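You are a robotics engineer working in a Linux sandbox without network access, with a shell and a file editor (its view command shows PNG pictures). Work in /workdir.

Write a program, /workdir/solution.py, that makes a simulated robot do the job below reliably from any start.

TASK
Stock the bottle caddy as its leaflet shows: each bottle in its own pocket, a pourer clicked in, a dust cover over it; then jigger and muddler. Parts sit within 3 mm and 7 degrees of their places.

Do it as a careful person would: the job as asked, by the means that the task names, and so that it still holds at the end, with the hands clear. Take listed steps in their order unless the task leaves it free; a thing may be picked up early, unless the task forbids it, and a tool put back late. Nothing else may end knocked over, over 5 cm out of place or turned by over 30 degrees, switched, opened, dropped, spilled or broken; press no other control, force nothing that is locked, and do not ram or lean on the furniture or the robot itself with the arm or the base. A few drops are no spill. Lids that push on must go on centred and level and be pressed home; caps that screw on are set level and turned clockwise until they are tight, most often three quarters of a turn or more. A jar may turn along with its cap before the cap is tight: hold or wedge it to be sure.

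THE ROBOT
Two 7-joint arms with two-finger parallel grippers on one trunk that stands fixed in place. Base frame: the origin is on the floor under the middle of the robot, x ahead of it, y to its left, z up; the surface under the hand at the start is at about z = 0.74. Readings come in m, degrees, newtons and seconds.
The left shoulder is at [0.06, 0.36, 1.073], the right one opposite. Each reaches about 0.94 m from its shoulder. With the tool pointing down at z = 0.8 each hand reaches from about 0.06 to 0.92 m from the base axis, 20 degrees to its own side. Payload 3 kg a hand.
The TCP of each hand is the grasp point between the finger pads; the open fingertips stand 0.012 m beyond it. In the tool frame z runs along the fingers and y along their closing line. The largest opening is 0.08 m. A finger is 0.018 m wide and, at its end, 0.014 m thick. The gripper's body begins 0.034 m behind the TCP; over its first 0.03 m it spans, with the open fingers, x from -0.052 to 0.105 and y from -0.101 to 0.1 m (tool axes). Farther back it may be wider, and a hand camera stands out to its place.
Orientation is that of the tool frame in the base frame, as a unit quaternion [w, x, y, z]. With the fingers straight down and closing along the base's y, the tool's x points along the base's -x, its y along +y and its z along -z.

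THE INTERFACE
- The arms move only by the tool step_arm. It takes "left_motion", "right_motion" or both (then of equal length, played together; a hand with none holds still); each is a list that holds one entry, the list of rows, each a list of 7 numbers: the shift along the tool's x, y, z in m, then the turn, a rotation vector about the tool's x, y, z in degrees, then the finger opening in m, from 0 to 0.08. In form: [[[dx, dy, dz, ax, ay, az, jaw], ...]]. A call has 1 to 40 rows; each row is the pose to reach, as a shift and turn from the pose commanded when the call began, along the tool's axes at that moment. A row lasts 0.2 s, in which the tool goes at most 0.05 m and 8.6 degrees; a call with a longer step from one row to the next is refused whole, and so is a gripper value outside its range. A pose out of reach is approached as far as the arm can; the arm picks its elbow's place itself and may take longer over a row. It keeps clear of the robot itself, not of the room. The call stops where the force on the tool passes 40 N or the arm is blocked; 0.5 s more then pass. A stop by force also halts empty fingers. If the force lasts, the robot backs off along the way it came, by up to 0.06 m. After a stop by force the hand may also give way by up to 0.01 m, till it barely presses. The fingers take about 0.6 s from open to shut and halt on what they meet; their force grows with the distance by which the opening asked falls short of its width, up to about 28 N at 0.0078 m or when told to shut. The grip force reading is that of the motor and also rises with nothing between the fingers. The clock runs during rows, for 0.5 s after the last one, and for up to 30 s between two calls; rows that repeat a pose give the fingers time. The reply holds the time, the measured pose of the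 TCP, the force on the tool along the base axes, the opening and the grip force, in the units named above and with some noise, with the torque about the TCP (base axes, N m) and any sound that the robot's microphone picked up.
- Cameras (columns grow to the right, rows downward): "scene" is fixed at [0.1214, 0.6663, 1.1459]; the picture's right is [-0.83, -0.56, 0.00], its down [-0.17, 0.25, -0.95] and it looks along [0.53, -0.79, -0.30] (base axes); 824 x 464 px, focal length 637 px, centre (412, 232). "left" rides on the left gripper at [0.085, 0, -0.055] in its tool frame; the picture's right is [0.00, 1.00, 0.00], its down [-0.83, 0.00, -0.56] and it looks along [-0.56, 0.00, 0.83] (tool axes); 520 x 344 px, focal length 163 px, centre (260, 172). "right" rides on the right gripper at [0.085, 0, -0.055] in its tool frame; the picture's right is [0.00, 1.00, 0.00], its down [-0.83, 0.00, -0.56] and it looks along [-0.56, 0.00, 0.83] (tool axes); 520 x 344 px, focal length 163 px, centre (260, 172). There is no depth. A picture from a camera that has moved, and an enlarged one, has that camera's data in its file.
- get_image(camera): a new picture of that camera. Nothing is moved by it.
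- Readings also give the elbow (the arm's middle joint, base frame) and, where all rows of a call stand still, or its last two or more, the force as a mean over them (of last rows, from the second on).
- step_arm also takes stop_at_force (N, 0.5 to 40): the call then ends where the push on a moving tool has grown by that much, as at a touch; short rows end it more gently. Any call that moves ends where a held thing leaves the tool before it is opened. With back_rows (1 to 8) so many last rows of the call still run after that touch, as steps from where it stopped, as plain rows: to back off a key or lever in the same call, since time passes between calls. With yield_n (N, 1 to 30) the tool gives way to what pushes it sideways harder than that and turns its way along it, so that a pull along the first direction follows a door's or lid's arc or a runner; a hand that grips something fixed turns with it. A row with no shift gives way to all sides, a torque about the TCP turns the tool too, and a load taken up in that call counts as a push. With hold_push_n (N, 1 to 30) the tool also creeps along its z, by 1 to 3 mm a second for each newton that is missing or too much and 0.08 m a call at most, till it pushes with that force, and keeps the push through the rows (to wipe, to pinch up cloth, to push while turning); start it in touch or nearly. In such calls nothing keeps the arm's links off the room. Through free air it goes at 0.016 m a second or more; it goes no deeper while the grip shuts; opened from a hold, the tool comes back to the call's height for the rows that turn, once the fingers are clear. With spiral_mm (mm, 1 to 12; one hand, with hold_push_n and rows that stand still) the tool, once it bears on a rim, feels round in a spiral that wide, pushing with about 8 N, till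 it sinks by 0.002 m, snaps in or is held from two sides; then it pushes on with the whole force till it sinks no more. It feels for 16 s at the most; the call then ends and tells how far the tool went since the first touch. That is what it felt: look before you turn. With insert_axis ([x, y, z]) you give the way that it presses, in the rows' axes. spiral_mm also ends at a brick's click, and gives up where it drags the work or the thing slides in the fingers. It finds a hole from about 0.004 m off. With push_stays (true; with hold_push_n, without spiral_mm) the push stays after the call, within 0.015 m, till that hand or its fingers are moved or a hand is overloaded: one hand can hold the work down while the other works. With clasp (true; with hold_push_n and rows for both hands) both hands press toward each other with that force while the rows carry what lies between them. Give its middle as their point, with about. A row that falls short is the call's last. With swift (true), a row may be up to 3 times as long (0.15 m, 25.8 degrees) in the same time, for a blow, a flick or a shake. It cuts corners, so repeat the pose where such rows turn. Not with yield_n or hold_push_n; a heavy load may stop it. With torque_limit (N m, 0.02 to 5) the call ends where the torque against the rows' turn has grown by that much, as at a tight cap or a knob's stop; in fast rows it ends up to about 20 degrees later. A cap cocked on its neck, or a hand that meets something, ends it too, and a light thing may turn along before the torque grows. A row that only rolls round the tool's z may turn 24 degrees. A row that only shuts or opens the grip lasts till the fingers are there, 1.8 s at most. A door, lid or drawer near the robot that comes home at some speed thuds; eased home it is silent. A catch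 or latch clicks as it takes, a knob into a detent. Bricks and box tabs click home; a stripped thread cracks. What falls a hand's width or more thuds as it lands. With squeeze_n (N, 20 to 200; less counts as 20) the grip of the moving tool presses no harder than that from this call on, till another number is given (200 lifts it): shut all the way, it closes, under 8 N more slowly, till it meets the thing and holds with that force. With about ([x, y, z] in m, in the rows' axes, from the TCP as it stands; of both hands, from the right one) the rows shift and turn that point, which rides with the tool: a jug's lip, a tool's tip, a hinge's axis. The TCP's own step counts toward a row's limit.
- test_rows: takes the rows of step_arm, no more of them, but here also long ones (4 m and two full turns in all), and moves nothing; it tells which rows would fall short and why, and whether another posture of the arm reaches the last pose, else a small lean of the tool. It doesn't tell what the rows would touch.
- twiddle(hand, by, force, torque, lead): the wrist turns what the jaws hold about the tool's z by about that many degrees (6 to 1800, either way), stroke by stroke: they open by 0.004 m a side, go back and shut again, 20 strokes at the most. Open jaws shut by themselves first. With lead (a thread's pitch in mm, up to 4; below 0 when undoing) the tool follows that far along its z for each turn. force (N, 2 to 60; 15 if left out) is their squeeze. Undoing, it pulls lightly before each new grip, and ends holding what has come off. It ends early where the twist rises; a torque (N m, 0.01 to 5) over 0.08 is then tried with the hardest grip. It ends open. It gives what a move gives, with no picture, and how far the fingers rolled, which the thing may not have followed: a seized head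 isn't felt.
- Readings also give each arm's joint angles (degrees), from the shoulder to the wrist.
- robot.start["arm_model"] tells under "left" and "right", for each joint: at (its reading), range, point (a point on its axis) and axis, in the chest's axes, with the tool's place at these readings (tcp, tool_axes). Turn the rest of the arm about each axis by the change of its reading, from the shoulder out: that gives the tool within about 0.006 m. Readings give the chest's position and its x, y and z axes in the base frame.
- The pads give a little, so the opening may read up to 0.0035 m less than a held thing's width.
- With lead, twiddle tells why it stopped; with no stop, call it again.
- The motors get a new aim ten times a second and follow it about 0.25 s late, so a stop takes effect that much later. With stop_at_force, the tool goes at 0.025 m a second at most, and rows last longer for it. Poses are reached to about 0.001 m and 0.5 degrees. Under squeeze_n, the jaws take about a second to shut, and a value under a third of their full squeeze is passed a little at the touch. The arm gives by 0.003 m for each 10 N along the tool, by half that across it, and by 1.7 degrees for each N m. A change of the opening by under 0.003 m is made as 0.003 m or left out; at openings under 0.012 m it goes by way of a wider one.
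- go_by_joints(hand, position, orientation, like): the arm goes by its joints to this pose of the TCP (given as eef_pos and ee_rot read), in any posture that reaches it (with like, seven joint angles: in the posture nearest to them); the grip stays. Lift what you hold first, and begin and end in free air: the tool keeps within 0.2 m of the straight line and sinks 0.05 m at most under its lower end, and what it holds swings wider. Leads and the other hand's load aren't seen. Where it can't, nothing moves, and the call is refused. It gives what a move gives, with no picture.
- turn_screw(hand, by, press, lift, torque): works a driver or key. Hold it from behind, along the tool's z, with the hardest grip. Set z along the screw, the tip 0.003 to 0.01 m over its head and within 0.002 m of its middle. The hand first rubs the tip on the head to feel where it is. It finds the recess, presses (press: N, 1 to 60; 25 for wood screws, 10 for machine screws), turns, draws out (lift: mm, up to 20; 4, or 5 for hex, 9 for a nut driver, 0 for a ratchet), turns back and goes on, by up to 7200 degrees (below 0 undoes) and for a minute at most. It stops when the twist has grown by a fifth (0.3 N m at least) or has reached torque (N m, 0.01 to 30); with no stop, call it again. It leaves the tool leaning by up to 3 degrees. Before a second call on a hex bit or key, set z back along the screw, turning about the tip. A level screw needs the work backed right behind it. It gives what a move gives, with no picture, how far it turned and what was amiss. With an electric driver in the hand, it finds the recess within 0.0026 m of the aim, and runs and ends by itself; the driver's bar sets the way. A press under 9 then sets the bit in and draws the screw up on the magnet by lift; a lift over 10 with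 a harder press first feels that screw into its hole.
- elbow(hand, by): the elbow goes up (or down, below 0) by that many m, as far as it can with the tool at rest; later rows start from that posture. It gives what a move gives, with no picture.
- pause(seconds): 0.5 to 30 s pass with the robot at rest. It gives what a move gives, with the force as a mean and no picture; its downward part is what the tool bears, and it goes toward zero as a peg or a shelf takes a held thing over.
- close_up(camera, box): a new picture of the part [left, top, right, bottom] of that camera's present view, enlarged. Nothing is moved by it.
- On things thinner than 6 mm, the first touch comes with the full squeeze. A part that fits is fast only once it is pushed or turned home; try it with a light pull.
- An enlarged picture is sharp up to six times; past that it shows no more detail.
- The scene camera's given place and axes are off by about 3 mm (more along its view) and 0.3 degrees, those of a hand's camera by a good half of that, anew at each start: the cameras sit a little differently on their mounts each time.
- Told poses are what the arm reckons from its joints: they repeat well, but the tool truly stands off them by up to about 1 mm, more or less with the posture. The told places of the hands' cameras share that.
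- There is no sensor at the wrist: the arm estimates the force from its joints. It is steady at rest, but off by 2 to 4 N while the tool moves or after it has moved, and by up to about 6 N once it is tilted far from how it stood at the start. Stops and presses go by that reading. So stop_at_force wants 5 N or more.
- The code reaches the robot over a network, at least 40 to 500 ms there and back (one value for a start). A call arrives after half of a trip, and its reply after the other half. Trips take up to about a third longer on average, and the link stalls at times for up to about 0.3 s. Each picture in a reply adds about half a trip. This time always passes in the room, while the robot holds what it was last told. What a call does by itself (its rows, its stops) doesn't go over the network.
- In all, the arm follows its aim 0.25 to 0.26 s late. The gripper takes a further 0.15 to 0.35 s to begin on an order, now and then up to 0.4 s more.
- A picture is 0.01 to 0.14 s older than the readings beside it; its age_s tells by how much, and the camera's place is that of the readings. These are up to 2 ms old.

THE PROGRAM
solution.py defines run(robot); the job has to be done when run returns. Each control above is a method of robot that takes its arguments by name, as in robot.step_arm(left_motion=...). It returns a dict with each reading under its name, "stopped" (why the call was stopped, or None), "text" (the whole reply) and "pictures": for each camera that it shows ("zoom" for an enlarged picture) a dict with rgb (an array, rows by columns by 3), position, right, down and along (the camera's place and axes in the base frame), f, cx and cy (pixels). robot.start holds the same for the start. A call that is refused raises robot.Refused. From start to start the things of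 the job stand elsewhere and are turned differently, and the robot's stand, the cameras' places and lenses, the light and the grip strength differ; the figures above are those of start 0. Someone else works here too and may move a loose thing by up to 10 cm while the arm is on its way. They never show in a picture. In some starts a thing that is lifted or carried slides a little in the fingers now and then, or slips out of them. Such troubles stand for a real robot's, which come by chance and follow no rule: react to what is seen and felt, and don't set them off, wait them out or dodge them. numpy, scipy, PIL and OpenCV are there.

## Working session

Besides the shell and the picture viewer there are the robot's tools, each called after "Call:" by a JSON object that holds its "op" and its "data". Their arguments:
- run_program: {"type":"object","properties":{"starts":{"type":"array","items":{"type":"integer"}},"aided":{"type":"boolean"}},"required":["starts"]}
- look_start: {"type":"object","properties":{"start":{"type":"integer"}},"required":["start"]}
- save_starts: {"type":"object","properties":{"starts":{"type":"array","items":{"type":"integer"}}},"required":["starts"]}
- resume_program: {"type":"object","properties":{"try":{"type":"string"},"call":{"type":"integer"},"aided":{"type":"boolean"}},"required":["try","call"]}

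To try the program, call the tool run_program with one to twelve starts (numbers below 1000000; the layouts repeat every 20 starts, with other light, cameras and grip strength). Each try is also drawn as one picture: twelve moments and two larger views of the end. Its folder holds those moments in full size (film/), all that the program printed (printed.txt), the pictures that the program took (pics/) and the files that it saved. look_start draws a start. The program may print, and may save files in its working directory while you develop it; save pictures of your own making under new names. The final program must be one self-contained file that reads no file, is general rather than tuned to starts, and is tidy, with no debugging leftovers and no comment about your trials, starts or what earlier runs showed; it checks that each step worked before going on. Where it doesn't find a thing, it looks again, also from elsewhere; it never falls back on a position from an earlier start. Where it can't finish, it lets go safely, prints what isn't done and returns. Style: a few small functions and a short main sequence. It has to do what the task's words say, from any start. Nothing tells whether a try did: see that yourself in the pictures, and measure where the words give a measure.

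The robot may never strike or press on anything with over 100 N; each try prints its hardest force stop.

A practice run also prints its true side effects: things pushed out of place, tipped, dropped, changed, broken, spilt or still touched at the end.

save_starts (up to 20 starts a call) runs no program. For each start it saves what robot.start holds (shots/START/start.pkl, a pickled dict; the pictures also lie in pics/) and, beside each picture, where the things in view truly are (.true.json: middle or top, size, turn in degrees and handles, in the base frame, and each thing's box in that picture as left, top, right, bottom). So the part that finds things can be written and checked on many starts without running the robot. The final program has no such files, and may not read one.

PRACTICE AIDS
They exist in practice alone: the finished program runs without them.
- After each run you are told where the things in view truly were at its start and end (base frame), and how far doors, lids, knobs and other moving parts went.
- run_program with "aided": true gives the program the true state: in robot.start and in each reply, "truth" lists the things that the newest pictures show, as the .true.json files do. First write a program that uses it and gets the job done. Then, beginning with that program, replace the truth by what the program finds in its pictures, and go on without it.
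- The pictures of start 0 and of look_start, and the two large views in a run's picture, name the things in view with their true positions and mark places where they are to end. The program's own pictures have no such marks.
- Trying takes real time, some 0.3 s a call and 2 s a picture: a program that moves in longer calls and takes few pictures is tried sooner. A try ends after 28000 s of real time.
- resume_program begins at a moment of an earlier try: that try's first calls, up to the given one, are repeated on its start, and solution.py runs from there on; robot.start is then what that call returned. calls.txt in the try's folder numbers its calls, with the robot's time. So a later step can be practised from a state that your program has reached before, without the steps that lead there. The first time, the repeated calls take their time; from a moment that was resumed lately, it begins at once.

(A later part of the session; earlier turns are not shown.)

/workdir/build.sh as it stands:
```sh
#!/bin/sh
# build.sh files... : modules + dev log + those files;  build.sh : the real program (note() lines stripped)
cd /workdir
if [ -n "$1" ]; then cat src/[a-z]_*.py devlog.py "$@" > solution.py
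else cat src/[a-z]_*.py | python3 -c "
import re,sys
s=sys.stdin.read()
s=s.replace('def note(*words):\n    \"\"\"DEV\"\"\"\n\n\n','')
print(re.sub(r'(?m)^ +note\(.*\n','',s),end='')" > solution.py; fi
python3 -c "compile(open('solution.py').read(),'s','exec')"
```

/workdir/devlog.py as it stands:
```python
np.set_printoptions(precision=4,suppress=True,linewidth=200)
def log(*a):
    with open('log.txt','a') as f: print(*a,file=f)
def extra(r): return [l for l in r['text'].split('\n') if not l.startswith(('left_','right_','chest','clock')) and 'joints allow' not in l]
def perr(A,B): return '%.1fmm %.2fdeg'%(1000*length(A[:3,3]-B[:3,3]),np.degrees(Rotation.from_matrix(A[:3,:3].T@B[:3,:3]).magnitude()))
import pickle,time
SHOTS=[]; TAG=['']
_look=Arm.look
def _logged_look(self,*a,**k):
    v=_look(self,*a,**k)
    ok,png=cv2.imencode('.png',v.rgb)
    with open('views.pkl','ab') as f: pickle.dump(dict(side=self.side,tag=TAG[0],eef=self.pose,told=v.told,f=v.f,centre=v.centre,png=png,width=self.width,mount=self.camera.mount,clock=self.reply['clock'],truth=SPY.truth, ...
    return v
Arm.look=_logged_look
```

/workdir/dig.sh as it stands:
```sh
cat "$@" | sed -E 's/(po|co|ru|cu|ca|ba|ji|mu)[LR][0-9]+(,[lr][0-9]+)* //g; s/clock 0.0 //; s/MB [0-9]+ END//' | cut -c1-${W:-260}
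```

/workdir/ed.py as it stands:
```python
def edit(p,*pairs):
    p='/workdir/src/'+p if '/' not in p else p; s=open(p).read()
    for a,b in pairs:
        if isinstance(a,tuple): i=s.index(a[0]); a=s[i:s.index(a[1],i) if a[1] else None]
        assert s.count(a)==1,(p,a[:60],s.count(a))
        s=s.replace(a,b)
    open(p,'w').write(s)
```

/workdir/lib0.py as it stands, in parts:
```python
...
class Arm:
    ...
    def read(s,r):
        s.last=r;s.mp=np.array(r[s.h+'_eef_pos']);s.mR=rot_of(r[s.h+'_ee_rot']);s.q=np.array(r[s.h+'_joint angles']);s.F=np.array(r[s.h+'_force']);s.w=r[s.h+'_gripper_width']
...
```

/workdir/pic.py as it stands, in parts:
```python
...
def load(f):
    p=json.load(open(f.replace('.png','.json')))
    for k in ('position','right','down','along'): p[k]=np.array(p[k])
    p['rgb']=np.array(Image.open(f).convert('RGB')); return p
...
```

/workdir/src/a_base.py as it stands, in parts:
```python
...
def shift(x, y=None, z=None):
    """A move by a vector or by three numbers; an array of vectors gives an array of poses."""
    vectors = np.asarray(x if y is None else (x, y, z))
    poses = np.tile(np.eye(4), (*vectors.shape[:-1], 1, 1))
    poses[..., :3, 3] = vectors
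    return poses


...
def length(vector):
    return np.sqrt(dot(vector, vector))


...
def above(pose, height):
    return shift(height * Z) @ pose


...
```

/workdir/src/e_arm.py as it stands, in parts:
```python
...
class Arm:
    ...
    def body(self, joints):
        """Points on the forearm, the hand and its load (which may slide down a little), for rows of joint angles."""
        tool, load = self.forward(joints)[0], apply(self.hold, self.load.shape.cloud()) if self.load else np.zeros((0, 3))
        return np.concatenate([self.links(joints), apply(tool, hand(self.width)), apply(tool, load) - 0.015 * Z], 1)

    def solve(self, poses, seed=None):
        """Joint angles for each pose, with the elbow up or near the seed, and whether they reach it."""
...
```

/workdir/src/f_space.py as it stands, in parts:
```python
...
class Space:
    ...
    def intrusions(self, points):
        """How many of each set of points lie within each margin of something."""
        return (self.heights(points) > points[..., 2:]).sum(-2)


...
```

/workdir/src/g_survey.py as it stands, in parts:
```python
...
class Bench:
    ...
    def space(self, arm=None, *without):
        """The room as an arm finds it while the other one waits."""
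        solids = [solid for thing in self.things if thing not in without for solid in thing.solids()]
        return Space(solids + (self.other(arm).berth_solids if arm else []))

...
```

```bash
cd /workdir && nproc; W=600 sh dig.sh o1.txt o2.txt; ps aux | grep mock | head
```

```text
2
  slow 0 pourer 40
  slow 0 pourer 27
0  cuR0<151,0,20> (pouw39>0.59,0.06)R10<187,0,120> (pouw39>0.57,0.07)R11<144,54,20> (pouw29>0.59,0.06)R11<163,0,80> (pouw39>0.59,0.06)R12 coL1<65,0,0> coR1<0,46,0> coR1<47,0,0> coR2<97,0,0> jiL0<120,0,0> END calls 687 real 167  clear [11. 53.]
2  baR0<129,0,0> caR0<94,0,20> poR4<157,0,20>,r0,r0 poR5<63,0,20>,r0,r0 (pouw25>0.61,0.15)R8<0,50,60> (pouw39>0.64,0.21)R10<139,33,20> coL1<142,0,40> coR1<69,0,0> coR1<91,0,0> jiR0<104,0,0> END calls 638 real 54  clear [14. 14.]
4  cuL0<154,0,40> poR2<77,0,20>,r15,r0 (pouw25>0.61,0.22)R10 (pouw29>0.62,0.19)R13 coL1<71,0,40> coR1<53,0,0> coR2<88,0,20> jiL0<137,0,0> END calls 629 real 58  clear [32. 29.]
6  cuR0<33,0,0> baR0<111,0,20> (pouw29>0.48,0.17)R11<0,22,0> (pouw39+>0.55,0.14)R13<76,0,60> (pouw39+>0.49,0.14)R16 (covw32>0.52,0.17)R5<150,65,80> (pouw39>0.48,0.15)R14<155,11,80> coL1<63,0,0> coL1<112,0,120> coR2<51,0,20> END calls 689 real 88  clear [29. 36.]
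  risk 8 9.4 right [ 0.84 -0.06  1.01]
  risk 8 3.3 right [ 0.83 -0.06  0.99]
  risk 8 2.1 right [ 0.83 -0.06  1.01]
  slow 8 pourer 34
  slow 8 pourer 48
8  baR0<89,0,20> cuR0<23,0,0> (rumw25>0.83,0.14)L9 poR2<75,0,0>,r30 SHORT right [ 0.836 -0.057  0.994] [  4.  70.  39.  34.  -8.  75. -73.],r30 (pouw39++>0.76,0.07)R22<67,24,40> (pouw29++>0.73,0.14)R19 (mudw22>0.81,0.10)R4 (pouw29>0.71,0.12)R16 coR2<111,0,20> coR1<94,53,20> jiR0<133,0,0> END calls 706 real 168  clear [48. 72.]
10  baR0<84,0,40> ruR0<82,0,0> poR4<63,0,0>,r0,r0 poR4<61,0,80>,r0,r0 (pouw25>0.73,0.10)R9<179,54,40> (pouw9+>0.72,0.07)R17 coR1<96,0,20> coR1<121,0,20> coR1<171,0,120> coR1<0,71,40> jiR0<78,0,0> END calls 629 real 70  clear [24. 53.]
12  (covw32>0.58,0.15)R4 caR0<118,0,40> baL0<65,0,0> poR4<0,65,80>,r0,r0 (pouw39>0.64,0.17)L12 (pouw29>0.61,0.19)R16<10,29,20> (pouw25++>0.64,0.17)R18 coL1<84,0,40> coR1<74,54,40> coR2<161,0,20> jiR0<96,0,20> END calls 692 real 112  clear [24. 39.]
14  (pouw25>0.56,-0.07)R8 cuR0<109,0,0> caL0<86,0,60> poR3<59,71,20>,r0,r0 (pouw25>0.53,0.10)R9 (pouw29>0.53,0.02)R15 (mudw22>0.53,0.06)R3 (pouw39+>0.31,-0.56)R15<0,69,20> poR2<109,0,20>,r0,r0 coL1<77,0,20> coL1<110,0,20> coL2<33,0,0> END calls 707 real 110  clear [15. 23.]
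  slow 16 pourer 29
16  caR0<137,0,20> ruL0<44,0,0> (pouw19>0.68,0.15)L9<79,0,40> (pouw39>0.62,0.12)R11<133,21,40> (pouw29>0.67,0.12)R11<72,0,20> (pouw39>0.62,0.18)R12 coR1<38,37,0> coR1<61,0,0> coR1<108,0,0> coR1<125,0,20> jiL0<84,0,0> END calls 702 real 120  clear [36. 48.]
  slow 1 pourer 45
  slow 1 pourer 34
1  baR0<63,0,0> cuR0<35,0,0> caR0<27,0,0> (mudw22>0.79,0.10)R3 (pouw25++>0.70,0.11)R15<0,60,20> poR3<64,0,0>,r0,r0 (pouw19>0.64,0.11)R19 coR2<124,0,20> coR1<154,0,60> coR1<36,0,0> coR1<59,0,0> jiR0<141,0,0> END calls 677 real 180  clear [20. 29.]
3  ruR0<56,0,0> cuR0<88,0,20> caR0<47,0,0> (pouw39>0.62,0.12)R12<165,0,100> (pouw39>0.67,0.12)R13 (pouw9>0.68,0.15)R17 coR1<67,0,0> coR2<109,0,0> coR2<167,0,80> jiR0<86,0,0> END calls 654 real 64  clear [10. 16.]
5  cuR0<138,0,0> ruR0<106,0,0> caR0<104,0,60> poR6<105,0,60>,r0,r0 (covw32>0.58,0.21)L3<108,0,80> poR2<178,0,120>,l0,r0 (pouw25++>0.55,0.12)R18 (covw32>0.58,0.09)R5 (pouw39++>0.53,0.18)R22<0,63,80> coR3<86,0,20> coR3<148,68,120> END calls 709 real 66  clear [13. 29.]
7  baR0<93,0,0> caR0<115,0,0> (curw25>0.78,0.19)L4 poR3<169,64,100>,r15,l15 (pouw19++>0.72,0.17)R20 (mudw22>0.76,0.17)R4 (pouw39++>0.66,0.17)R20<0,52,0> poL3<40,0,0>,r0,r0 (pouw39>0.68,0.17)R11<0,61,0> coL1<79,0,20> coR1<85,60,20> coR1<182,0,20> coR1<188,0,60> jiR0<99,0,0> END calls 711 real 97  clear [13. 32.]
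9  ruR0<44,0,0> (pouw29>0.64,0.01)R10 poR4<116,0,20>,r0,r0 poR3<151,0,20>,r0,r0 (pouw30>0.68,0.05)R14 coR1<95,14,40> coR1<34,0,0> coR1<63,0,0> coR1<36,60,20> jiL0<44,0,0> END calls 617 real 73  clear [18. 60.]
  slow 11 pourer 26
11  ruR0<39,0,0> (pouw39>0.51,0.22)L9<172,0,120> (pouw39>0.57,0.16)R10<176,0,100> (pouw25>0.54,0.23)R11<84,0,20> (pouw39>0.57,0.16)R11 coL1<109,0,0> coR1<89,0,0> coR1<0,56,40> jiR0<38,0,0> END calls 680 real 111  clear [18. 29.]
  risk 13 3.4 left [ 0.72 -0.15  0.97]
13  caR0<24,0,0> cuR0<116,0,0> ruL0<33,0,0> poR3<158,0,40>,r0,r0 (pouw19>0.65,0.15)R11<187,0,80> coR1<64,0,40> coR1<43,0,0> coR1<113,16,20> coR1<19,60,0> jiR0<112,0,0> END calls 601 real 58  clear [ 8. 37.]
  risk 15 2.0 right [ 0.44 -0.24  0.86]
15  caR0<90,0,0> cuR0<82,0,0> poR7<64,0,40>,r0,r0 (pouw29>0.57,0.11)R12 (pouw39++>0.58,0.13)R17 (mudw22>0.54,0.13)R3 (pouw39+>0.63,0.24)R16 coR1<151,0,20> coL1<61,0,0> coR2<119,13,20> coR2<29,0,0> END calls 702 real 119  clear [20. 21.]
17  caR0<59,0,0> poL3<165,0,60>,r0,r0 (pouw25>0.60,0.15)R9 (pouw19>0.68,0.15)R10<42,0,0> (pouw39>0.61,0.13)R12<172,0,60> coL1<64,0,0> coR1<127,0,20> coR2<147,73,80> END calls 665 real 108  clear [43. 49.]
19  caR0<122,0,40> cuL0<93,0,20> (pouw39>0.56,0.15)R9<0,35,0> (pouw39>0.56,0.23)R12<177,0,100> (pouw32>0.60,0.19)R18<89,79,100> (pouw39++>0.56,0.15)R20 coR1<54,0,0> coR2<49,0,0> coR3<45,0,0> jiL0<52,0,0> END calls 691 real 110  clear [35. 35.]
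agent     4120  0.0  0.0   4320  2676 ?        S    21:45   0:00 grep mock
```

```bash
cd /workdir; W=600 sh dig.sh o1.txt | tail -3; ps aux | grep mock.py | head -3; sed -n '/^def draw_in/,/^def placing/p' src/i_handle.py; cat hook1.py
```

```text
  risk 18 0.8 right [0.74 0.08 0.8 ]
  risk 18 0.9 left [ 0.7  -0.21  0.95]
18  caR0<25,0,0> baR0<113,0,20> poL4<47,0,0>,l15,r0 (mudw22>0.78,0.19)R6 (pouw39>0.73,0.06)R17 (covw32>0.76,0.09)R5<4,74,20> (pouw25>0.56,-0.23)R9<64,53,20> poR3<80,0,40>,r0,r0 coR1<104,0,0> coR1<123,19,20> coR1<169,0,80> jiR0<47,0,0> END calls 689 real 155  clear [8. 8.]
agent     4149  0.0  0.0   4320  2700 ?        S    21:53   0:00 grep mock.py
def draw_in(bench, arm):
    """Takes the load away from the table's edges before it goes up high, as far as the way is free."""
    space, options = bench.space(arm, arm.load), []
    steps = np.linspace(0, np.maximum(bench.one("table").pose[:3, 3] + (0.2, 0.12, 0) - arm.aim[:3, 3], 0), 16)
    for rise in np.arange(0, 0.13, 0.02):
        poses = shift(steps + rise * Z) @ arm.aim
        joints, reached = arm.solve(poses, arm.joints)
        free = reached & arm.solve(above(poses, 0.2 - rise), joints)[1] & (space.intrusions(arm.body(joints))[:, 2] == 0)
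        options += [(length(steps[k]) - rise / 2, [(poses[0], joints[0]), (poses[k], joints[k])]) for k in range(np.cumprod(free).sum())]
    _, route = max([(0.02, []), *options], key=lambda option: option[0])
    note("draw in", *[(1000 * (pose - arm.aim)[:3, 3]).round() for pose, _ in route[1:]])
    follow(arm, route)


def take(bench, way):
    """Takes a thing as planned, and tells whether it was there."""
    arm, thing = way.arm, way.thing
    bench.tried.append(thing.pose @ way.grasp)
    arm.move(jaw=way.grip.jaw)
    travel(bench, arm, above(thing.pose @ way.grasp, HOVER + STEP), way.joints)
    if not spot(arm, thing, -STEP):
        return False
    if not close_on(arm, thing.pose @ way.grasp, way.grip, thing.kind in ("cover", "jigger")):
        raise Lost(f"the fingers did not get hold of the {thing.kind}")
    arm.load, arm.hold, arm.way = thing, inv(way.grasp), way
    if not arm.move(above(arm.aim, HOVER), speed=0.05, rest=2) or arm.width < EMPTY:
        raise Lost(f"the {thing.kind} did not come along")
    draw_in(bench, arm)
    return True


def placing(bench, arm, goal):
_next=next_move
def next_move(bench,kind,goal):
    t0=time.time()
    try: return _next(bench,kind,goal)
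    except Trouble:
        pickle.dump(([(t.kind,t.pose,t.stocked) for t in bench.things],kind,goal),open(f'v/stuck{N}.pkl','wb')); raise
    finally:
        if time.time()-t0>25: print('  slow',N,kind,round(time.time()-t0))
_risk=risk; RISKS=[]
def risk(*a): RISKS.append(_risk(*a)); return RISKS[-1]
_tr2=travel
def travel(bench,arm,pose,joints):
    if pose is not arm.berth: park(bench,bench.other(arm))
    RISKS.clear(); _tr2(bench,arm,pose,joints)
    if min(RISKS)>.6: print('  risk',N,'%.1f'%min(RISKS),arm.side,pose[:3,3].round(2))
```

```bash
cd /workdir && cat > /tmp/e.py <<'E'
from ed import edit
edit('i_handle.py',(('        free = reached & arm.solve(above(poses, 0.2','    _, route = max('),'''        nearer = np.diff(space.intrusions(arm.body(joints)), axis=0).max(1) > 0
        free = np.cumprod(reached & arm.solve(above(poses, 0.2 - rise), joints)[1] & np.r_[True, ~nearer]).sum()
        options += [(length(steps[k]) - rise / 2, [(poses[0], joints[0]), (poses[k], joints[k])]) for k in range(free)]
'''),('as far as the way is free."""','as far as it gets without nearing anything."""'))
E
PYTHONPATH=. python3 /tmp/e.py && cat > hook4.py <<'E'
exec(open('hook3.py').read())
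_di=draw_in
def draw_in(b,a):
    q=a.joints.copy(); P=a.aim; _di(b,a)
    d=(a.aim-P)[:3,3]
    if length(d)>.001:
        poses=shift(np.linspace(d*Z,d,40))@P; c=b.space(a,a.load).intrusions(a.body(a.solve(poses,q)[0]))
        if c[:,:3].any(): print('  near',N,a.load.kind,(d*1000).round(),c[0],c.max(0),c[-1])
E
export OMP_NUM_THREADS=1 OPENBLAS_NUM_THREADS=1 && (HOOK=hook4.py timeout 560 python3 mock.py "[2,4,6,10,14]" > o1.txt 2>&1 & HOOK=hook4.py timeout 560 python3 mock.py "[3,5,7,9,13,11]" > o2.txt 2>&1; wait); W=500 sh dig.sh o1.txt o2.txt
```

```text
2  baR0<129,0,20> caR0<94,0,20> poR4<145,0,20>,r0,r0 poR5<59,0,40>,r15,r0 (pouw25>0.61,0.15)R8 (pouw39>0.64,0.21)R10<128,31,20> coL1<132,0,40> coR1<69,0,40> coR1<85,0,20> jiR0<104,0,0> END calls 634 real 60  clear [14. 14.]
  near 4 pourer [44. 31. 60.] [ 0  6 34 89] [ 0  6 34 89] [0 0 0 0]
4  cuL0<154,0,60> poR2<66,0,20>,r0,r0 poR6<44,31,60>,r0,r0 (pouw25>0.61,0.22)R10 (pouw29>0.62,0.19)R13 coL1<66,0,40> coR1<53,0,0> coR2<80,0,20> jiL0<137,0,0> END calls 634 real 70  clear [32. 29.]
6  baR0<103,0,20> (pouw29>0.48,0.17)R11 (pouw39+>0.55,0.14)R13<76,0,80> (pouw39+>0.49,0.14)R16 (covw32>0.52,0.17)R5<150,65,100> (pouw39>0.48,0.15)R14<134,10,60> coL1<56,0,20> END calls 696 real 109  clear [29. 36.]
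10  baR0<84,0,40> ruR0<77,0,0> poR4<63,0,20>,r0,r0 poR4<61,0,80>,r0,r0 (pouw25>0.73,0.10)R9<179,54,80> (pouw9+>0.72,0.07)R17 coR1<81,0,20> coR1<121,0,20> coR1<171,0,120> coR1<0,71,60> jiR0<78,0,0> END calls 616 real 60  clear [24. 53.]
14  (pouw25>0.56,-0.07)R8 cuR0<102,0,0> caL0<86,0,80> poR3<59,71,40>,r0,r0 (pouw25>0.53,0.10)R9 (pouw29>0.53,0.02)R15 (mudw22>0.53,0.06)R3 (pouw39+>0.31,-0.56)R15<0,69,40> poR2<109,0,20>,r15,r0 coL1<59,0,20> coL1<93,0,20> END calls 703 real 78  clear [15. 23.]
  near 3 pourer [ 84.  67. 120.] [ 0  1  8 36] [ 0  1  8 36] [0 0 0 0]
3  ruR0<56,0,0> cuR0<88,0,20> caR0<47,0,0> (pouw39>0.62,0.12)R12<165,0,120> (pouw39>0.67,0.12)R13<84,67,120> (pouw9>0.68,0.15)R17 coR1<125,0,120> coR2<109,0,0> coR2<156,0,80> jiR0<86,0,0> END calls 661 real 75  clear [10. 16.]
  near 5 cover [42. 65. 40.] [ 0  0  5 16] [ 0  0  5 16] [0 0 0 0]
5  cuR0<138,0,20> ruR0<106,0,0> caR0<104,0,80> poR6<105,0,80>,r0,r0 (covw32>0.58,0.21)L3<108,0,80> poR2<95,0,20>,r0,r0 (pouw25++>0.55,0.12)R18 (covw32>0.58,0.09)R5<42,65,40> (pouw39++>0.53,0.18)R22<0,63,80> coR3<57,0,0> coR3<98,46,120> END calls 709 real 81  clear [13. 29.]
  risk 7 3.3 left [0.73 0.01 1.05]
  slow 7 pourer 28
7  baR0<93,0,20> caR0<115,0,20> (curw25>0.78,0.19)L4 poR3<169,64,100>,l15,r15,l15 (pouw19++>0.72,0.17)R20 (mudw22>0.76,0.17)R4 (pouw39++>0.66,0.17)R20<0,52,20> (pouw39>0.68,0.17)R11<0,61,0> coL1<63,0,20> coR1<85,60,20> coR1<182,0,20> coR1<188,0,80> jiL0<33,0,0> END calls 744 real 122  clear [13. 32.]
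9  ruR0<34,0,0> (pouw29>0.64,0.01)R10 poR4<108,0,20>,r0,r0 poR3<139,0,20>,r0,r0 (pouw30>0.68,0.05)R14 coR1<95,14,40> coR1<40,0,40> coR1<63,0,40> coR1<36,60,20> jiL0<44,0,0> END calls 605 real 67  clear [18. 60.]
  risk 13 3.4 left [ 0.72 -0.15  0.97]
13  cuR0<116,0,20> ruL0<33,0,0> poR3<158,0,80>,l0,r0 (pouw19>0.65,0.15)R11<187,0,100> coR1<58,0,40> coR1<50,0,40> coR1<113,16,20> coR1<16,50,0> jiR0<112,0,20> END calls 610 real 48  clear [ 8. 37.]
  near 11 pourer [45.  3.  0.] [ 0  5 22 61] [ 0  5 22 61] [ 0  1 13 46]
11  ruR0<26,0,0> (pouw39>0.51,0.22)L9<159,0,120> (pouw39>0.57,0.16)R10<176,0,120> (pouw25>0.54,0.23)R11<71,0,20> (pouw39>0.57,0.16)R11<45,3,0> coL1<99,0,20> coR1<71,0,0> coR1<0,56,40> END calls 681 real 85  clear [18. 29.]
```

```bash
cd /workdir && cp -r src v/src_ctx11c && ./build.sh devrun.py && df -h . | tail -1
```

```text
/dev/vda        252G  3.1G   79G   4% /
```

Call:
{"op": "run_program", "data": {"starts": [321,324,325,326,327,328], "aided": true}}

```text
start 321: the program ran to its end; ended at 2191 s after 1484 calls; force stops 0; side effects: none; picture: runs/044_start321/film.png
truly, at the start (base frame, m): bottle caddy middle [0.792, -0.16, 0.765], turned -90.0 degrees; white rum bottle middle [0.925, 0.165, 0.82], turned -104.0 degrees; dust cover middle [0.662, -0.06, 0.77], turned 165.0 degrees; cacao liqueur bottle middle [0.724, 0.059, 0.82], turned -50.0 degrees; dust cover middle [0.677, -0.147, 0.77], turned 56.0 degrees; banana liqueur bottle middle [0.595, 0.128, 0.82], turned -84.0 degrees; dust cover middle [0.627, -0.413, 0.77], turned 4.0 degrees; blue curacao bottle middle [0.62, 0.054, 0.82], turned 180.0 degrees; dust cover middle [0.598, -0.16, 0.77], turned -88.0 degrees; brass jigger middle [0.611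, -0.326, 0.777], turned 26.0 degrees; beech muddler middle [0.851, -0.435, 0.817], turned -88.0 degrees; pourer middle [0.872, -0.529, 0.752], turned 85.0 degrees; pourer middle [0.664, -0.501, 0.752], turned -56.0 degrees; pourer middle [0.942, -0.412, 0.752], turned -158.0 degrees; pourer middle [0.684, -0.289, 0.752], turned -109.0 degrees; cream charger middle [0.66, 0.28, 0.782], turned -90.0 degrees
truly, at the end (base frame, m): bottle caddy middle [0.792, -0.16, 0.765], turned -90.0 degrees; white rum bottle middle [0.831, -0.049, 0.836], turned -146.0 degrees; dust cover middle [0.662, -0.06, 0.77], turned 165.0 degrees; cacao liqueur bottle middle [0.831, -0.123, 0.836], turned -6.0 degrees; dust cover middle [0.677, -0.147, 0.77], turned 56.0 degrees; banana liqueur bottle middle [0.83, -0.197, 0.836], turned -85.0 degrees; dust cover middle [0.627, -0.413, 0.77], turned 4.0 degrees; blue curacao bottle middle [0.831, -0.271, 0.836], turned 119.0 degrees; dust cover middle [0.598, -0.16, 0.77], turned -88.0 degrees; brass jigger middle [0.611, -0.326, 0.777], turned 26.0 degrees; beech muddler middle [0.852, -0.435, 0.818], turned -49.0 degrees; pourer middle [0.83, -0.197, 0.931], turned -90.0 degrees; pourer middle [0.831, -0.049, 0.931], turned -90.0 degrees; pourer middle [0.942, -0.412, 0.752], turned -158.0 degrees; pourer middle [0.831, -0.123, 0.931], turned -90.0 degrees
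Stopped: the fingers did not get hold of the pourer. Not done: pourer for the curacao, cover for the rum, cover for the cacao, cover for the banana, cover for the curacao, jigger, muddler.

start 324: the program ran to its end; ended at 1403 s after 808 calls; force stops 0; side effects: none; picture: runs/044_start324/film.png
truly, at the start (base frame, m): bottle caddy middle [0.546, -0.111, 0.765], turned -89.0 degrees; white rum bottle middle [0.542, 0.113, 0.82], turned 10.0 degrees; dust cover middle [0.448, 0.16, 0.77], turned 2.0 degrees; cacao liqueur bottle middle [0.649, 0.148, 0.82], turned 163.0 degrees; dust cover middle [0.419, -0.186, 0.77], turned 179.0 degrees; banana liqueur bottle middle [0.547, 0.223, 0.82], turned -12.0 degrees; dust cover middle [0.382, -0.343, 0.77], turned 152.0 degrees; blue curacao bottle middle [0.348, -0.188, 0.82], turned 169.0 degrees; dust cover middle [0.565, -0.443, 0.77], turned -164.0 degrees; brass jigger middle [0.364, 0.18, 0.777], turned 104.0 degrees; beech muddler middle [0.589, -0.35, 0.817], turned -94.0 degrees; pourer middle [0.412, -0.044, 0.752], turned -44.0 degrees; pourer middle [0.445, -0.13, 0.752], turned -130.0 degrees; pourer middle [0.449, -0.448, 0.752], turned -166.0 degrees; pourer middle [0.663, -0.431, 0.752], turned 172.0 degrees; pourer drying block middle [0.529, -0.346, 0.76], turned -94.0 degrees
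truly, at the end (base frame, m): bottle caddy middle [0.546, -0.111, 0.765], turned -89.0 degrees; white rum bottle middle [0.583, 0.0, 0.836], turned 9.0 degrees; dust cover middle [0.584, 0.001, 0.946], turned 108.0 degrees; cacao liqueur bottle middle [0.584, -0.073, 0.836], turned 43.0 degrees; dust cover middle [0.584, -0.074, 0.946], turned 134.0 degrees; banana liqueur bottle middle [0.585, -0.148, 0.836], turned -132.0 degrees; dust cover middle [0.586, -0.221, 0.946], turned 122.0 degrees; blue curacao bottle middle [0.586, -0.221, 0.836], turned -160.0 degrees; dust cover middle [0.585, -0.148, 0.946], turned -134.0 degrees; brass jigger middle [0.5, -0.038, 0.793], turned 105.0 degrees; beech muddler middle [0.502, -0.184, 0.824], turned -122.0 degrees; pourer middle [0.583, 0.0, 0.931], turned -89.0 degrees; pourer middle [0.586, -0.221, 0.931], turned -88.0 degrees; pourer middle [0.584, -0.073, 0.931], turned -89.0 degrees; charger sleeve middle [0.4, 0.42, 0.77], turned -90.0 degrees; white nozzle middle [0.39, 0.495, 0.751], turned -90.0 degrees

start 325: the program ran to its end; ended at 1426 s after 836 calls; force stops 0; side effects: none; picture: runs/044_start325/film.png
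truly, at the start (base frame, m): bottle caddy middle [0.533, -0.132, 0.765], turned -98.0 degrees; white rum bottle middle [0.394, 0.228, 0.82], turned 32.0 degrees; dust cover middle [0.392, -0.179, 0.77], turned 119.0 degrees; cacao liqueur bottle middle [0.396, 0.125, 0.82], turned 49.0 degrees; dust cover middle [0.358, -0.344, 0.77], turned -142.0 degrees; banana liqueur bottle middle [0.655, 0.212, 0.82], turned 125.0 degrees; dust cover middle [0.457, -0.474, 0.77], turned -26.0 degrees; blue curacao bottle middle [0.363, 0.024, 0.82], turned 147.0 degrees; dust cover middle [0.352, -0.476, 0.77], turned 104.0 degrees; brass jigger middle [0.508, 0.142, 0.777], turned -59.0 degrees; beech muddler middle [0.583, -0.371, 0.817], turned -87.0 degrees; pourer middle [0.319, -0.211, 0.752], turned -82.0 degrees; pourer middle [0.396, -0.407, 0.753], turned -167.0 degrees; pourer middle [0.637, -0.43, 0.752], turned 110.0 degrees; pourer middle [0.536, -0.479, 0.752], turned 179.0 degrees; caddy leaflet middle [0.746, -0.123, 0.873], turned -91.0 degrees
truly, at the end (base frame, m): bottle caddy middle [0.533, -0.132, 0.765], turned -98.0 degrees; white rum bottle middle [0.586, -0.028, 0.836], turned 25.0 degrees; dust cover middle [0.586, -0.028, 0.946], turned -135.0 degrees; cacao liqueur bottle middle [0.575, -0.1, 0.836], turned 102.0 degrees; dust cover middle [0.566, -0.174, 0.946], turned 39.0 degrees; banana liqueur bottle middle [0.566, -0.174, 0.836], turned -3.0 degrees; dust cover middle [0.576, -0.1, 0.946], turned -130.0 degrees; blue curacao bottle middle [0.556, -0.247, 0.836], turned 139.0 degrees; dust cover middle [0.556, -0.247, 0.946], turned 17.0 degrees; brass jigger middle [0.497, -0.053, 0.793], turned -68.0 degrees; beech muddler middle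 [0.478, -0.2, 0.824], turned -139.0 degrees; pourer middle [0.575, -0.1, 0.931], turned -97.0 degrees; pourer middle [0.566, -0.174, 0.931], turned -99.0 degrees; charger sleeve middle [0.4, 0.42, 0.77], turned -90.0 degrees; white nozzle middle [0.39, 0.495, 0.751], turned -90.0 degrees; red nozzle middle [0.39, 0.56, 0.751], turned -90.0 degrees

start 326: the program ran to its end; ended at 1667 s after 871 calls; force stops 0; side effects: none; picture: runs/044_start326/film.png
truly, at the start (base frame, m): bottle caddy middle [0.522, -0.101, 0.765], turned -93.0 degrees; white rum bottle middle [0.54, 0.169, 0.82], turned 58.0 degrees; dust cover middle [0.388, -0.18, 0.77], turned -13.0 degrees; cacao liqueur bottle middle [0.457, 0.17, 0.82], turned 62.0 degrees; dust cover middle [0.391, -0.241, 0.77], turned -110.0 degrees; banana liqueur bottle middle [0.39, 0.008, 0.82], turned 8.0 degrees; dust cover middle [0.395, -0.087, 0.77], turned -90.0 degrees; blue curacao bottle middle [0.375, 0.206, 0.82], turned 145.0 degrees; dust cover middle [0.349, -0.472, 0.77], turned 33.0 degrees; brass jigger middle [0.643, 0.18, 0.777], turned -135.0 degrees; beech muddler middle [0.595, -0.365, 0.817], turned -90.0 degrees; pourer middle [0.427, -0.41, 0.752], turned 85.0 degrees; pourer middle [0.565, -0.289, 0.752], turned -175.0 degrees; pourer middle [0.324, -0.416, 0.752], turned -22.0 degrees; pourer middle [0.61, -0.461, 0.752], turned 43.0 degrees; pourer drying block middle [0.535, -0.365, 0.76], turned -90.0 degrees
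truly, at the end (base frame, m): bottle caddy middle [0.522, -0.101, 0.765], turned -93.0 degrees; white rum bottle middle [0.567, 0.008, 0.836], turned 115.0 degrees; dust cover middle [0.553, -0.214, 0.946], turned -101.0 degrees; cacao liqueur bottle middle [0.562, -0.066, 0.836], turned 124.0 degrees; dust cover middle [0.559, -0.141, 0.946], turned -170.0 degrees; banana liqueur bottle middle [0.558, -0.141, 0.836], turned 66.0 degrees; dust cover middle [0.562, -0.067, 0.946], turned 0.0 degrees; blue curacao bottle middle [0.554, -0.214, 0.836], turned 142.0 degrees; dust cover middle [0.567, 0.008, 0.946], turned -162.0 degrees; brass jigger middle [0.481, -0.025, 0.793], turned -146.0 degrees; beech muddler middle [0.472, -0.172, 0.824], turned -93.0 degrees; pourer middle [0.558, -0.141, 0.931], turned -91.0 degrees; pourer middle [0.554, -0.214, 0.931], turned -92.0 degrees; charger sleeve middle [0.4, 0.42, 0.77], turned -90.0 degrees; white nozzle middle [0.39, 0.495, 0.751], turned -90.0 degrees; red nozzle middle [0.39, 0.56, 0.751], turned -90.0 degrees

start 327: the program ran to its end; ended at 1671 s after 895 calls; force stops 0; side effects: none; picture: runs/044_start327/film.png
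truly, at the start (base frame, m): bottle caddy middle [0.745, -0.096, 0.765], turned -87.0 degrees; white rum bottle middle [0.771, 0.13, 0.82], turned 67.0 degrees; dust cover middle [0.622, -0.034, 0.77], turned 75.0 degrees; cacao liqueur bottle middle [0.587, -0.101, 0.82], turned -65.0 degrees; dust cover middle [0.615, -0.468, 0.77], turned -98.0 degrees; banana liqueur bottle middle [0.585, 0.071, 0.82], turned 58.0 degrees; dust cover middle [0.519, -0.345, 0.77], turned 27.0 degrees; blue curacao bottle middle [0.871, 0.237, 0.82], turned -4.0 degrees; dust cover middle [0.513, -0.276, 0.77], turned -33.0 degrees; brass jigger middle [0.602, -0.266, 0.777], turned 142.0 degrees; beech muddler middle [0.759, -0.372, 0.817], turned -88.0 degrees; pourer middle [0.823, -0.485, 0.753], turned -61.0 degrees; pourer middle [0.872, -0.37, 0.752], turned -148.0 degrees; pourer middle [0.529, -0.463, 0.752], turned -71.0 degrees; pourer middle [0.765, -0.479, 0.753], turned 123.0 degrees; pourer drying block middle [0.699, -0.374, 0.76], turned -88.0 degrees
truly, at the end (base frame, m): bottle caddy middle [0.745, -0.096, 0.765], turned -87.0 degrees; white rum bottle middle [0.778, 0.017, 0.836], turned 10.0 degrees; dust cover middle [0.778, 0.017, 0.946], turned 30.0 degrees; cacao liqueur bottle middle [0.781, -0.058, 0.836], turned 71.0 degrees; dust cover middle [0.781, -0.057, 0.946], turned 7.0 degrees; banana liqueur bottle middle [0.784, -0.132, 0.836], turned 168.0 degrees; dust cover middle [0.788, -0.206, 0.946], turned -33.0 degrees; blue curacao bottle middle [0.787, -0.205, 0.836], turned 15.0 degrees; dust cover middle [0.785, -0.131, 0.946], turned 131.0 degrees; brass jigger middle [0.697, -0.024, 0.793], turned 145.0 degrees; beech muddler middle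 [0.703, -0.173, 0.824], turned -86.0 degrees; pourer middle [0.787, -0.205, 0.931], turned -86.0 degrees; pourer middle [0.784, -0.132, 0.931], turned -85.0 degrees; pourer middle [0.781, -0.058, 0.931], turned -88.0 degrees; pourer middle [0.778, 0.017, 0.931], turned -88.0 degrees

start 328: the program ran to its end; ended at 5500 s after 2871 calls; force stops 0; side effects: none; picture: runs/044_start328/film.png
truly, at the start (base frame, m): bottle caddy middle [0.803, -0.162, 0.765], turned -89.0 degrees; white rum bottle middle [0.968, 0.2, 0.82], turned -168.0 degrees; dust cover middle [0.67, -0.026, 0.77], turned 104.0 degrees; cacao liqueur bottle middle [0.709, 0.193, 0.82], turned -52.0 degrees; dust cover middle [0.639, -0.392, 0.77], turned -2.0 degrees; banana liqueur bottle middle [0.661, -0.138, 0.82], turned 10.0 degrees; dust cover middle [0.656, -0.511, 0.77], turned 76.0 degrees; blue curacao bottle middle [0.726, 0.054, 0.82], turned -152.0 degrees; dust cover middle [0.932, -0.444, 0.77], turned -141.0 degrees; brass jigger middle [0.607, 0.111, 0.777], turned -164.0 degrees; beech muddler middle [0.825, -0.41, 0.817], turned -97.0 degrees; pourer middle [0.625, -0.228, 0.752], turned 92.0 degrees; pourer middle [0.657, -0.483, 0.752], turned -95.0 degrees; pourer middle [0.836, -0.366, 0.762], turned -149.0 degrees; pourer middle [0.808, -0.513, 0.752], turned 66.0 degrees; pourer drying block middle [0.765, -0.403, 0.76], turned -97.0 degrees
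truly, at the end (base frame, m): bottle caddy middle [0.804, -0.162, 0.765], turned -89.0 degrees; white rum bottle middle [0.84, -0.05, 0.836], turned 74.0 degrees; dust cover middle [0.67, -0.026, 0.77], turned 104.0 degrees; cacao liqueur bottle middle [0.842, -0.125, 0.836], turned -114.0 degrees; dust cover middle [0.851, 0.163, 0.77], turned -166.0 degrees; banana liqueur bottle middle [0.841, -0.198, 0.836], turned 11.0 degrees; dust cover middle [0.831, 0.042, 0.77], turned -179.0 degrees; blue curacao bottle middle [0.843, -0.273, 0.836], turned -94.0 degrees; dust cover middle [0.932, -0.444, 0.77], turned -141.0 degrees; brass jigger middle [0.607, 0.111, 0.777], turned -164.0 degrees; beech muddler middle [0.825, -0.41, 0.817], turned -97.0 degrees; pourer middle [0.84, -0.05, 0.931], turned -91.0 degrees; pourer middle [0.751, 0.04, 0.753], turned 91.0 degrees; pourer middle [0.836, -0.366, 0.762], turned -149.0 degrees; pourer middle [0.842, -0.125, 0.931], turned -90.0 degrees
Stopped: the right arm has met something. Not done: pourer for the cacao, pourer for the banana, pourer for the curacao, cover for the rum, cover for the cacao, cover for the banana, cover for the curacao, jigger, muddler.
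```

```bash
cd /workdir; ls -la runs/044_start32[18] | grep -E "pkl|log"; awk '/^#/{n++} n>=8' runs/044_start321/log.txt | grep -v "^  see\|again" | cut -c1-170 | head -90
```

```text
-rw-r--r--   1 agent agent     15187 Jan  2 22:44 log.txt
-rw-r--r--   1 agent agent 109027881 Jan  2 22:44 views.pkl
-rw-r--r--   1 agent agent     22231 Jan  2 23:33 log.txt
-rw-r--r--   1 agent agent 154972171 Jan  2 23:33 views.pkl
#446 t711 SHIFT>0.71,0.14 pourer [ 0.875 -0.491] right cost18.0 w29++ tilt15
  MOVED 450 beech muddler [ 0.841 -0.434  0.823] by 12 tilt 10
    spot 0.24 e[-1.5 0.9 2.0] tilt90.0/90 yaw-96/85
  MOVED 460 pourer [ 0.873 -0.527  0.753] by 2 tilt 88
    closed 24.8/29
    draw in [ 0. 60. 40.]
    lower 2.0 F [-1. -3. -0.] 
  MOVED 469 pourer [0.72  0.104 0.752] by 2 tilt 90
    spot 0.24 e[-1.2 0.4 1.4] tilt90.0/90 yaw-82/7
#474 t784 STOCK pourer [0.714 0.141] right cost2.7 w25 tilt45
    spot 0.25 e[-0.9 0.1 1.7] tilt90.1/90 yaw97/7
    closed 24.0/25
    draw in
    load 0.27 e[-2.5 -1.2 -0.6] tilt0.2/1 yaw30/-178 slid [-0.1 -0.1 -0.3] [-0.  0.  0.]
    recaddy 0.29 e[-0.2 -0.4 0.0] tilt0.0/0
    spout 0.28 e[-0.2 0.2 -0.3] tilt0.0/0 yaw178/178
    pinch right 0.0 92.1 92.1
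    closed 7.7/8
    spout 0.28 e[-0.4 0.3 -0.1] tilt0.0/0 yaw-90/-90
    pinch right 15.0 -0.0 -0.0
    closed 7.7/8
  ! 533 step_arm  heard: snap
    press -4.1 F [-0. -3.  2.] stop
    spout 0.29 e[-0.5 -0.2 -0.3] tilt0.0/0 yaw-90/-90
#543 t895 SHIFT>0.74,0.08 pourer [ 0.906 -0.426] right cost24.6 w30++ tilt26
    lower 58.5 F [-1. -1.  0.] stop
    spot 0.26 e[-1.6 -0.5 0.7] tilt90.0/90 yaw-158/-158
    lower 103.5 F [-2. -1. -1.] stop
trouble 559 Lost('the fingers did not get hold of the pourer')
  inspect 608 muddler [ 0.778 -0.482  0.762]
    spot 0.23 e[-65.6 -49.6 -56.1] tilt90.0/0
    spot 0.23 e[-74.5 -49.0 -55.8] tilt90.0/0
#621 t998 SHIFT>0.74,0.08 pourer [ 0.906 -0.426] right cost28.9 w30++ tilt26
    lower 58.6 F [-1. -2.  0.] stop
    spot 0.25 e[-1.7 -0.5 0.8] tilt90.0/90 yaw-158/-158
  MOVED 635 beech muddler [ 0.853 -0.435  0.818] by 2 tilt 0
    lower 103.3 F [-1. -1.  0.] stop
trouble 637 Lost('the fingers did not get hold of the pourer')
  inspect 686 pourer [ 0.94  -0.412  0.753]
    spot 0.22 e[-1.7 -0.9 0.1] tilt90.0/90 yaw22/-158
    spot 0.22 e[-1.7 -0.9 0.1] tilt90.0/90 yaw22/-158
  inspect 696 muddler [ 0.786 -0.485  0.762]
    spot 0.23 e[-65.1 -49.9 -56.2] tilt90.0/0
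    spot 0.24 e[-56.5 -48.6 -55.9] tilt90.0/0
#706 t1111 SHIFT>0.74,0.08 pourer [ 0.906 -0.427] right cost33.0 w30++ tilt26
    lower 58.6 F [-3. -1. -0.] stop
    spot 0.26 e[-1.6 -0.5 0.5] tilt90.1/90 yaw-158/-158
    lower 103.8 F [-2. -2. -0.] stop
trouble 722 Lost('the fingers did not get hold of the pourer')
  inspect 772 pourer [ 0.94  -0.412  0.752]
    spot 0.23 e[-1.9 -0.7 0.6] tilt90.0/90 yaw22/-158
    spot 0.23 e[-1.9 -0.7 0.6] tilt90.0/90 yaw22/-158
  inspect 782 muddler [ 0.787 -0.485  0.762]
    spot 0.22 e[-65.0 -49.8 -56.2] tilt90.0/0
    spot 0.24 e[-59.8 -48.7 -55.9] tilt90.0/0
#792 t1226 SHIFT>0.74,0.08 pourer [ 0.906 -0.427] right cost36.9 w30++ tilt26
    lower 57.8 F [-1. -1.  1.] stop
    spot 0.26 e[-1.7 -0.7 0.8] tilt90.1/90 yaw-158/-158
    lower 103.8 F [-1. -2. -0.] stop
trouble 808 Lost('the fingers did not get hold of the pourer')
  inspect 858 pourer [ 0.94  -0.413  0.753]
    spot 0.23 e[-1.6 -0.9 0.3] tilt90.0/90 yaw22/-158
    spot 0.23 e[-1.6 -0.9 0.2] tilt90.0/90 yaw22/-158
  inspect 868 muddler [ 0.787 -0.485  0.762]
    spot 0.23 e[-65.2 -50.0 -56.3] tilt90.0/0
    spot 0.23 e[-66.9 -49.1 -55.8] tilt90.0/0
#878 t1337 SHIFT>0.74,0.08 pourer [ 0.906 -0.427] right cost41.0 w30++ tilt26
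    lower 58.9 F [-2. -2. -2.] stop
    spot 0.25 e[-1.7 -0.2 0.4] tilt90.0/90 yaw-158/-158
    lower 103.6 F [-2. -3. -3.] stop
trouble 894 Lost('the fingers did not get hold of the pourer')
  inspect 942 pourer [ 0.94  -0.412  0.752]
    spot 0.22 e[-1.7 -0.7 0.3] tilt90.0/90 yaw22/-158
    spot 0.22 e[-1.7 -0.7 0.3] tilt90.0/90 yaw22/-158
  inspect 952 muddler [ 0.787 -0.485  0.762]
    spot 0.23 e[-75.2 -50.2 -56.4] tilt90.0/0
    spot 0.23 e[-66.5 -49.2 -55.8] tilt90.0/0
#962 t1453 SHIFT>0.74,0.08 pourer [ 0.906 -0.426] right cost44.7 w30++ tilt26
    lower 58.2 F [-2. -2. -1.] stop
    spot 0.26 e[-1.5 -0.5 0.6] tilt90.0/90 yaw-158/-158
    lower 103.4 F [-2. -1.  1.] stop
trouble 978 Lost('the fingers did not get hold of the pourer')
  inspect 1029 pourer [ 0.94  -0.412  0.753]
    spot 0.23 e[-1.6 -0.7 0.3] tilt90.0/90 yaw22/-158
    spot 0.23 e[-1.6 -0.7 0.2] tilt90.0/90 yaw22/-158
  inspect 1039 muddler [ 0.777 -0.485  0.762]
    spot 0.23 e[-65.4 -50.0 -56.4] tilt90.0/0
    spot 0.24 e[-57.5 -48.6 -55.7] tilt90.0/0
#1049 t1571 SHIFT>0.74,0.08 pourer [ 0.906 -0.426] right cost49.0 w30++ tilt26
    lower 59.0 F [-1. -1. -1.] stop
```

```bash
cd /workdir && awk '/^#/{n++} n>=6' runs/044_start328/log.txt | grep -v "^  see\|again" | cut -c1-190 | head -100
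```

```text
#221 t371 STOCK pourer [ 0.623 -0.191] right cost2.8 w25 tilt45
    spot 0.23 e[-0.1 -0.5 0.4] tilt90.0/90 yaw91/92
    closed 23.8/25
    draw in [59.  0.  0.]
    load 0.22 e[-0.1 -0.4 0.5] tilt0.1/0 yaw-30/150 slid [ 0.  -0.1 -0.3] [0. 0. 0.]
    recaddy 0.30 e[-0.3 -0.4 -0.0] tilt0.0/0
    spout 0.24 e[0.3 -0.3 -0.4] tilt0.0/0 yaw148/150
    pinch right 30.0 122.4 111.3
    closed 7.9/8
    spout 0.26 e[-0.1 -0.3 -0.3] tilt0.0/0 yaw-97/-98
    pinch right 45.0 7.3 7.3
    closed 7.7/8
    spout 0.26 e[-0.2 -1.0 -0.6] tilt0.0/0 yaw-85/-88
    pinch right 45.0 -4.3 -4.3
    closed 7.8/8
    spout 0.26 e[-0.3 -0.8 -0.3] tilt0.0/0 yaw-90/-91
    pinch right 45.0 0.7 0.7
    closed 7.8/8
  ! 336 step_arm  heard: snap
    press -1.8 F [1. 0. 1.] stop
    spout 0.24 e[0.0 -0.6 -0.6] tilt0.0/0 yaw-89/-91
#349 t583 SHIFT>0.79,0.06 pourer [ 0.823 -0.48 ] right cost21.6 w39++ tilt7
    spot 0.24 e[0.1 -0.0 0.7] tilt90.0/90 yaw-114/66
    closed 35.9/39
    draw in
    spot 0.21 e[-1.7 -0.9 0.2] tilt90.0/90 yaw-90/180
#377 t676 STOCK pourer [0.789 0.065] left cost3.8 w25 tilt15
    spot 0.32 e[-0.9 -1.1 0.8] tilt90.0/90 yaw90/180
    closed 23.8/25
    draw in
    load 0.29 e[-2.0 -0.7 -1.4] tilt0.2/0 yaw-0/135 slid [0.6 0.2 0.1] [-0. -0.  0.]
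    recaddy 0.16 e[-2.4 0.4 -0.0] tilt0.0/0
    spout 0.27 e[0.0 -0.5 -0.6] tilt0.0/0 yaw133/136
    pinch right 15.0 137.8 137.8
    closed 7.7/8
    spout 0.25 e[0.3 -0.6 -0.6] tilt0.0/0 yaw-87/-86
    pinch right 30.0 -2.7 -2.7
    closed 7.7/8
  ! 447 step_arm  heard: snap
    press -2.3 F [-3. -2.  3.] stop
trouble 460 Lost('the pourer is not in its place')
  inspect 507 pourer [ 0.835 -0.366  0.763]
    spot 0.23 e[-1.0 -0.9 1.2] tilt90.0/90 yaw-149/-149
    spot 0.22 e[-1.0 -0.9 1.1] tilt89.9/90 yaw32/-149
  inspect 517 pourer [ 0.793 -0.389  0.761]
    spot 0.06 e[-46.9 -19.5 2.1] tilt82.0/90 yaw-164/-149
  refuted pourer
#534 t982 SHIFT>0.76,0.08 pourer [ 0.694 -0.486] right cost22.4 w39++ tilt22
    spot 0.07 e[4.2 -8.7 0.5] tilt90.0/90 yaw-12/-95
#563 t1047 SHIFT>0.79,0.10 cover [ 0.638 -0.392] right cost4.1 w32 tilt30
    spot 0.44 e[-1.5 0.5 -0.3] tilt0.0/0
    closed 32.4/32
    draw in [113.   0.  20.]
  MOVED 586 dust cover [0.791 0.103 0.77 ] by 177 tilt 0
    spot 0.45 e[-0.4 -0.9 -0.3] tilt0.0/0
#591 t1135 SHIFT>0.83,0.04 cover [ 0.655 -0.512] right cost12.0 w32 tilt45
    spot 0.46 e[0.0 0.1 -0.3] tilt0.0/0
    closed 31.4/32
  MOVED 607 pourer [ 0.655 -0.496  0.753] by 13 tilt 90
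    draw in [92. 49. 80.]
  MOVED 615 dust cover [0.831 0.042 0.77 ] by 73 tilt 0
    spot 0.49 e[-1.1 -0.1 -0.3] tilt0.0/0
#620 t1229 STOCK pourer [ 0.694 -0.486] right cost5.9 w25 tilt15
    spot 0.33 e[0.8 -0.6 0.2] tilt90.0/90 yaw-5/86
    closed 23.8/25
    draw in [86. 39. 20.]
    lower 9.9 F [ 0. -0.  2.] stop
trouble 644 Trouble('the right arm has met something')
    spot 0.33 e[0.3 -1.1 0.2] tilt90.0/90 yaw1/90
  inspect 705 pourer [ 0.835 -0.367  0.763]
    spot 0.24 e[-0.8 -0.8 1.2] tilt90.0/90 yaw-150/-149
    spot 0.16 e[-1.3 -0.8 0.3] tilt89.9/90 yaw33/-149
  inspect 715 pourer [ 0.792 -0.389  0.761]
    spot 0.06 e[-45.2 -22.0 2.3] tilt82.0/90 yaw-159/-149
  refuted pourer
#732 t1454 STOCK pourer [0.786 0.041] right cost4.7 w25 tilt30
    spot 0.33 e[0.0 -1.1 -0.1] tilt90.0/90 yaw0/90
    closed 23.8/25
    draw in
    lower 10.5 F [ 1. -0.  0.] stop
trouble 751 Trouble('the right arm has met something')
    spot 0.31 e[0.2 -0.7 0.1] tilt90.0/90 yaw1/-90
  inspect 810 pourer [ 0.835 -0.367  0.763]
    spot 0.24 e[-1.0 -0.9 1.7] tilt90.0/90 yaw-149/-149
    spot 0.15 e[-4.1 -1.6 -1.6] tilt106.1/90 yaw-146/-149
  inspect 820 pourer [ 0.79  -0.386  0.761]
    spot 0.07 e[-35.6 -23.1 -1.5] tilt106.0/90 yaw28/-149
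    spot 0.06 e[-51.1 -24.8 1.2] tilt90.0/90 yaw-172/-149
  refuted pourer
  inspect 827 pourer [ 0.778 -0.255  0.767]
    spot 0.04 e[-64.8 124.6 6.4] tilt90.0/90 yaw-42/-149
  refuted pourer
  inspect 834 pourer [ 0.733 -0.216  0.769]
    spot 0.06 e[-92.8 158.0 4.5] tilt106.0/90 yaw-61/-149
    spot 0.06 e[-118.8 114.4 -10.6] tilt90.0/90 yaw2/-149
  refuted pourer
  inspect 841 pourer [ 0.733 -0.258  0.769]
    spot 0.06 e[-96.6 114.6 6.3] tilt90.1/90 yaw71/-149
  refuted pourer
    spout 0.24 e[0.4 -0.9 -0.2] tilt0.0/0 yaw-90/-89
```

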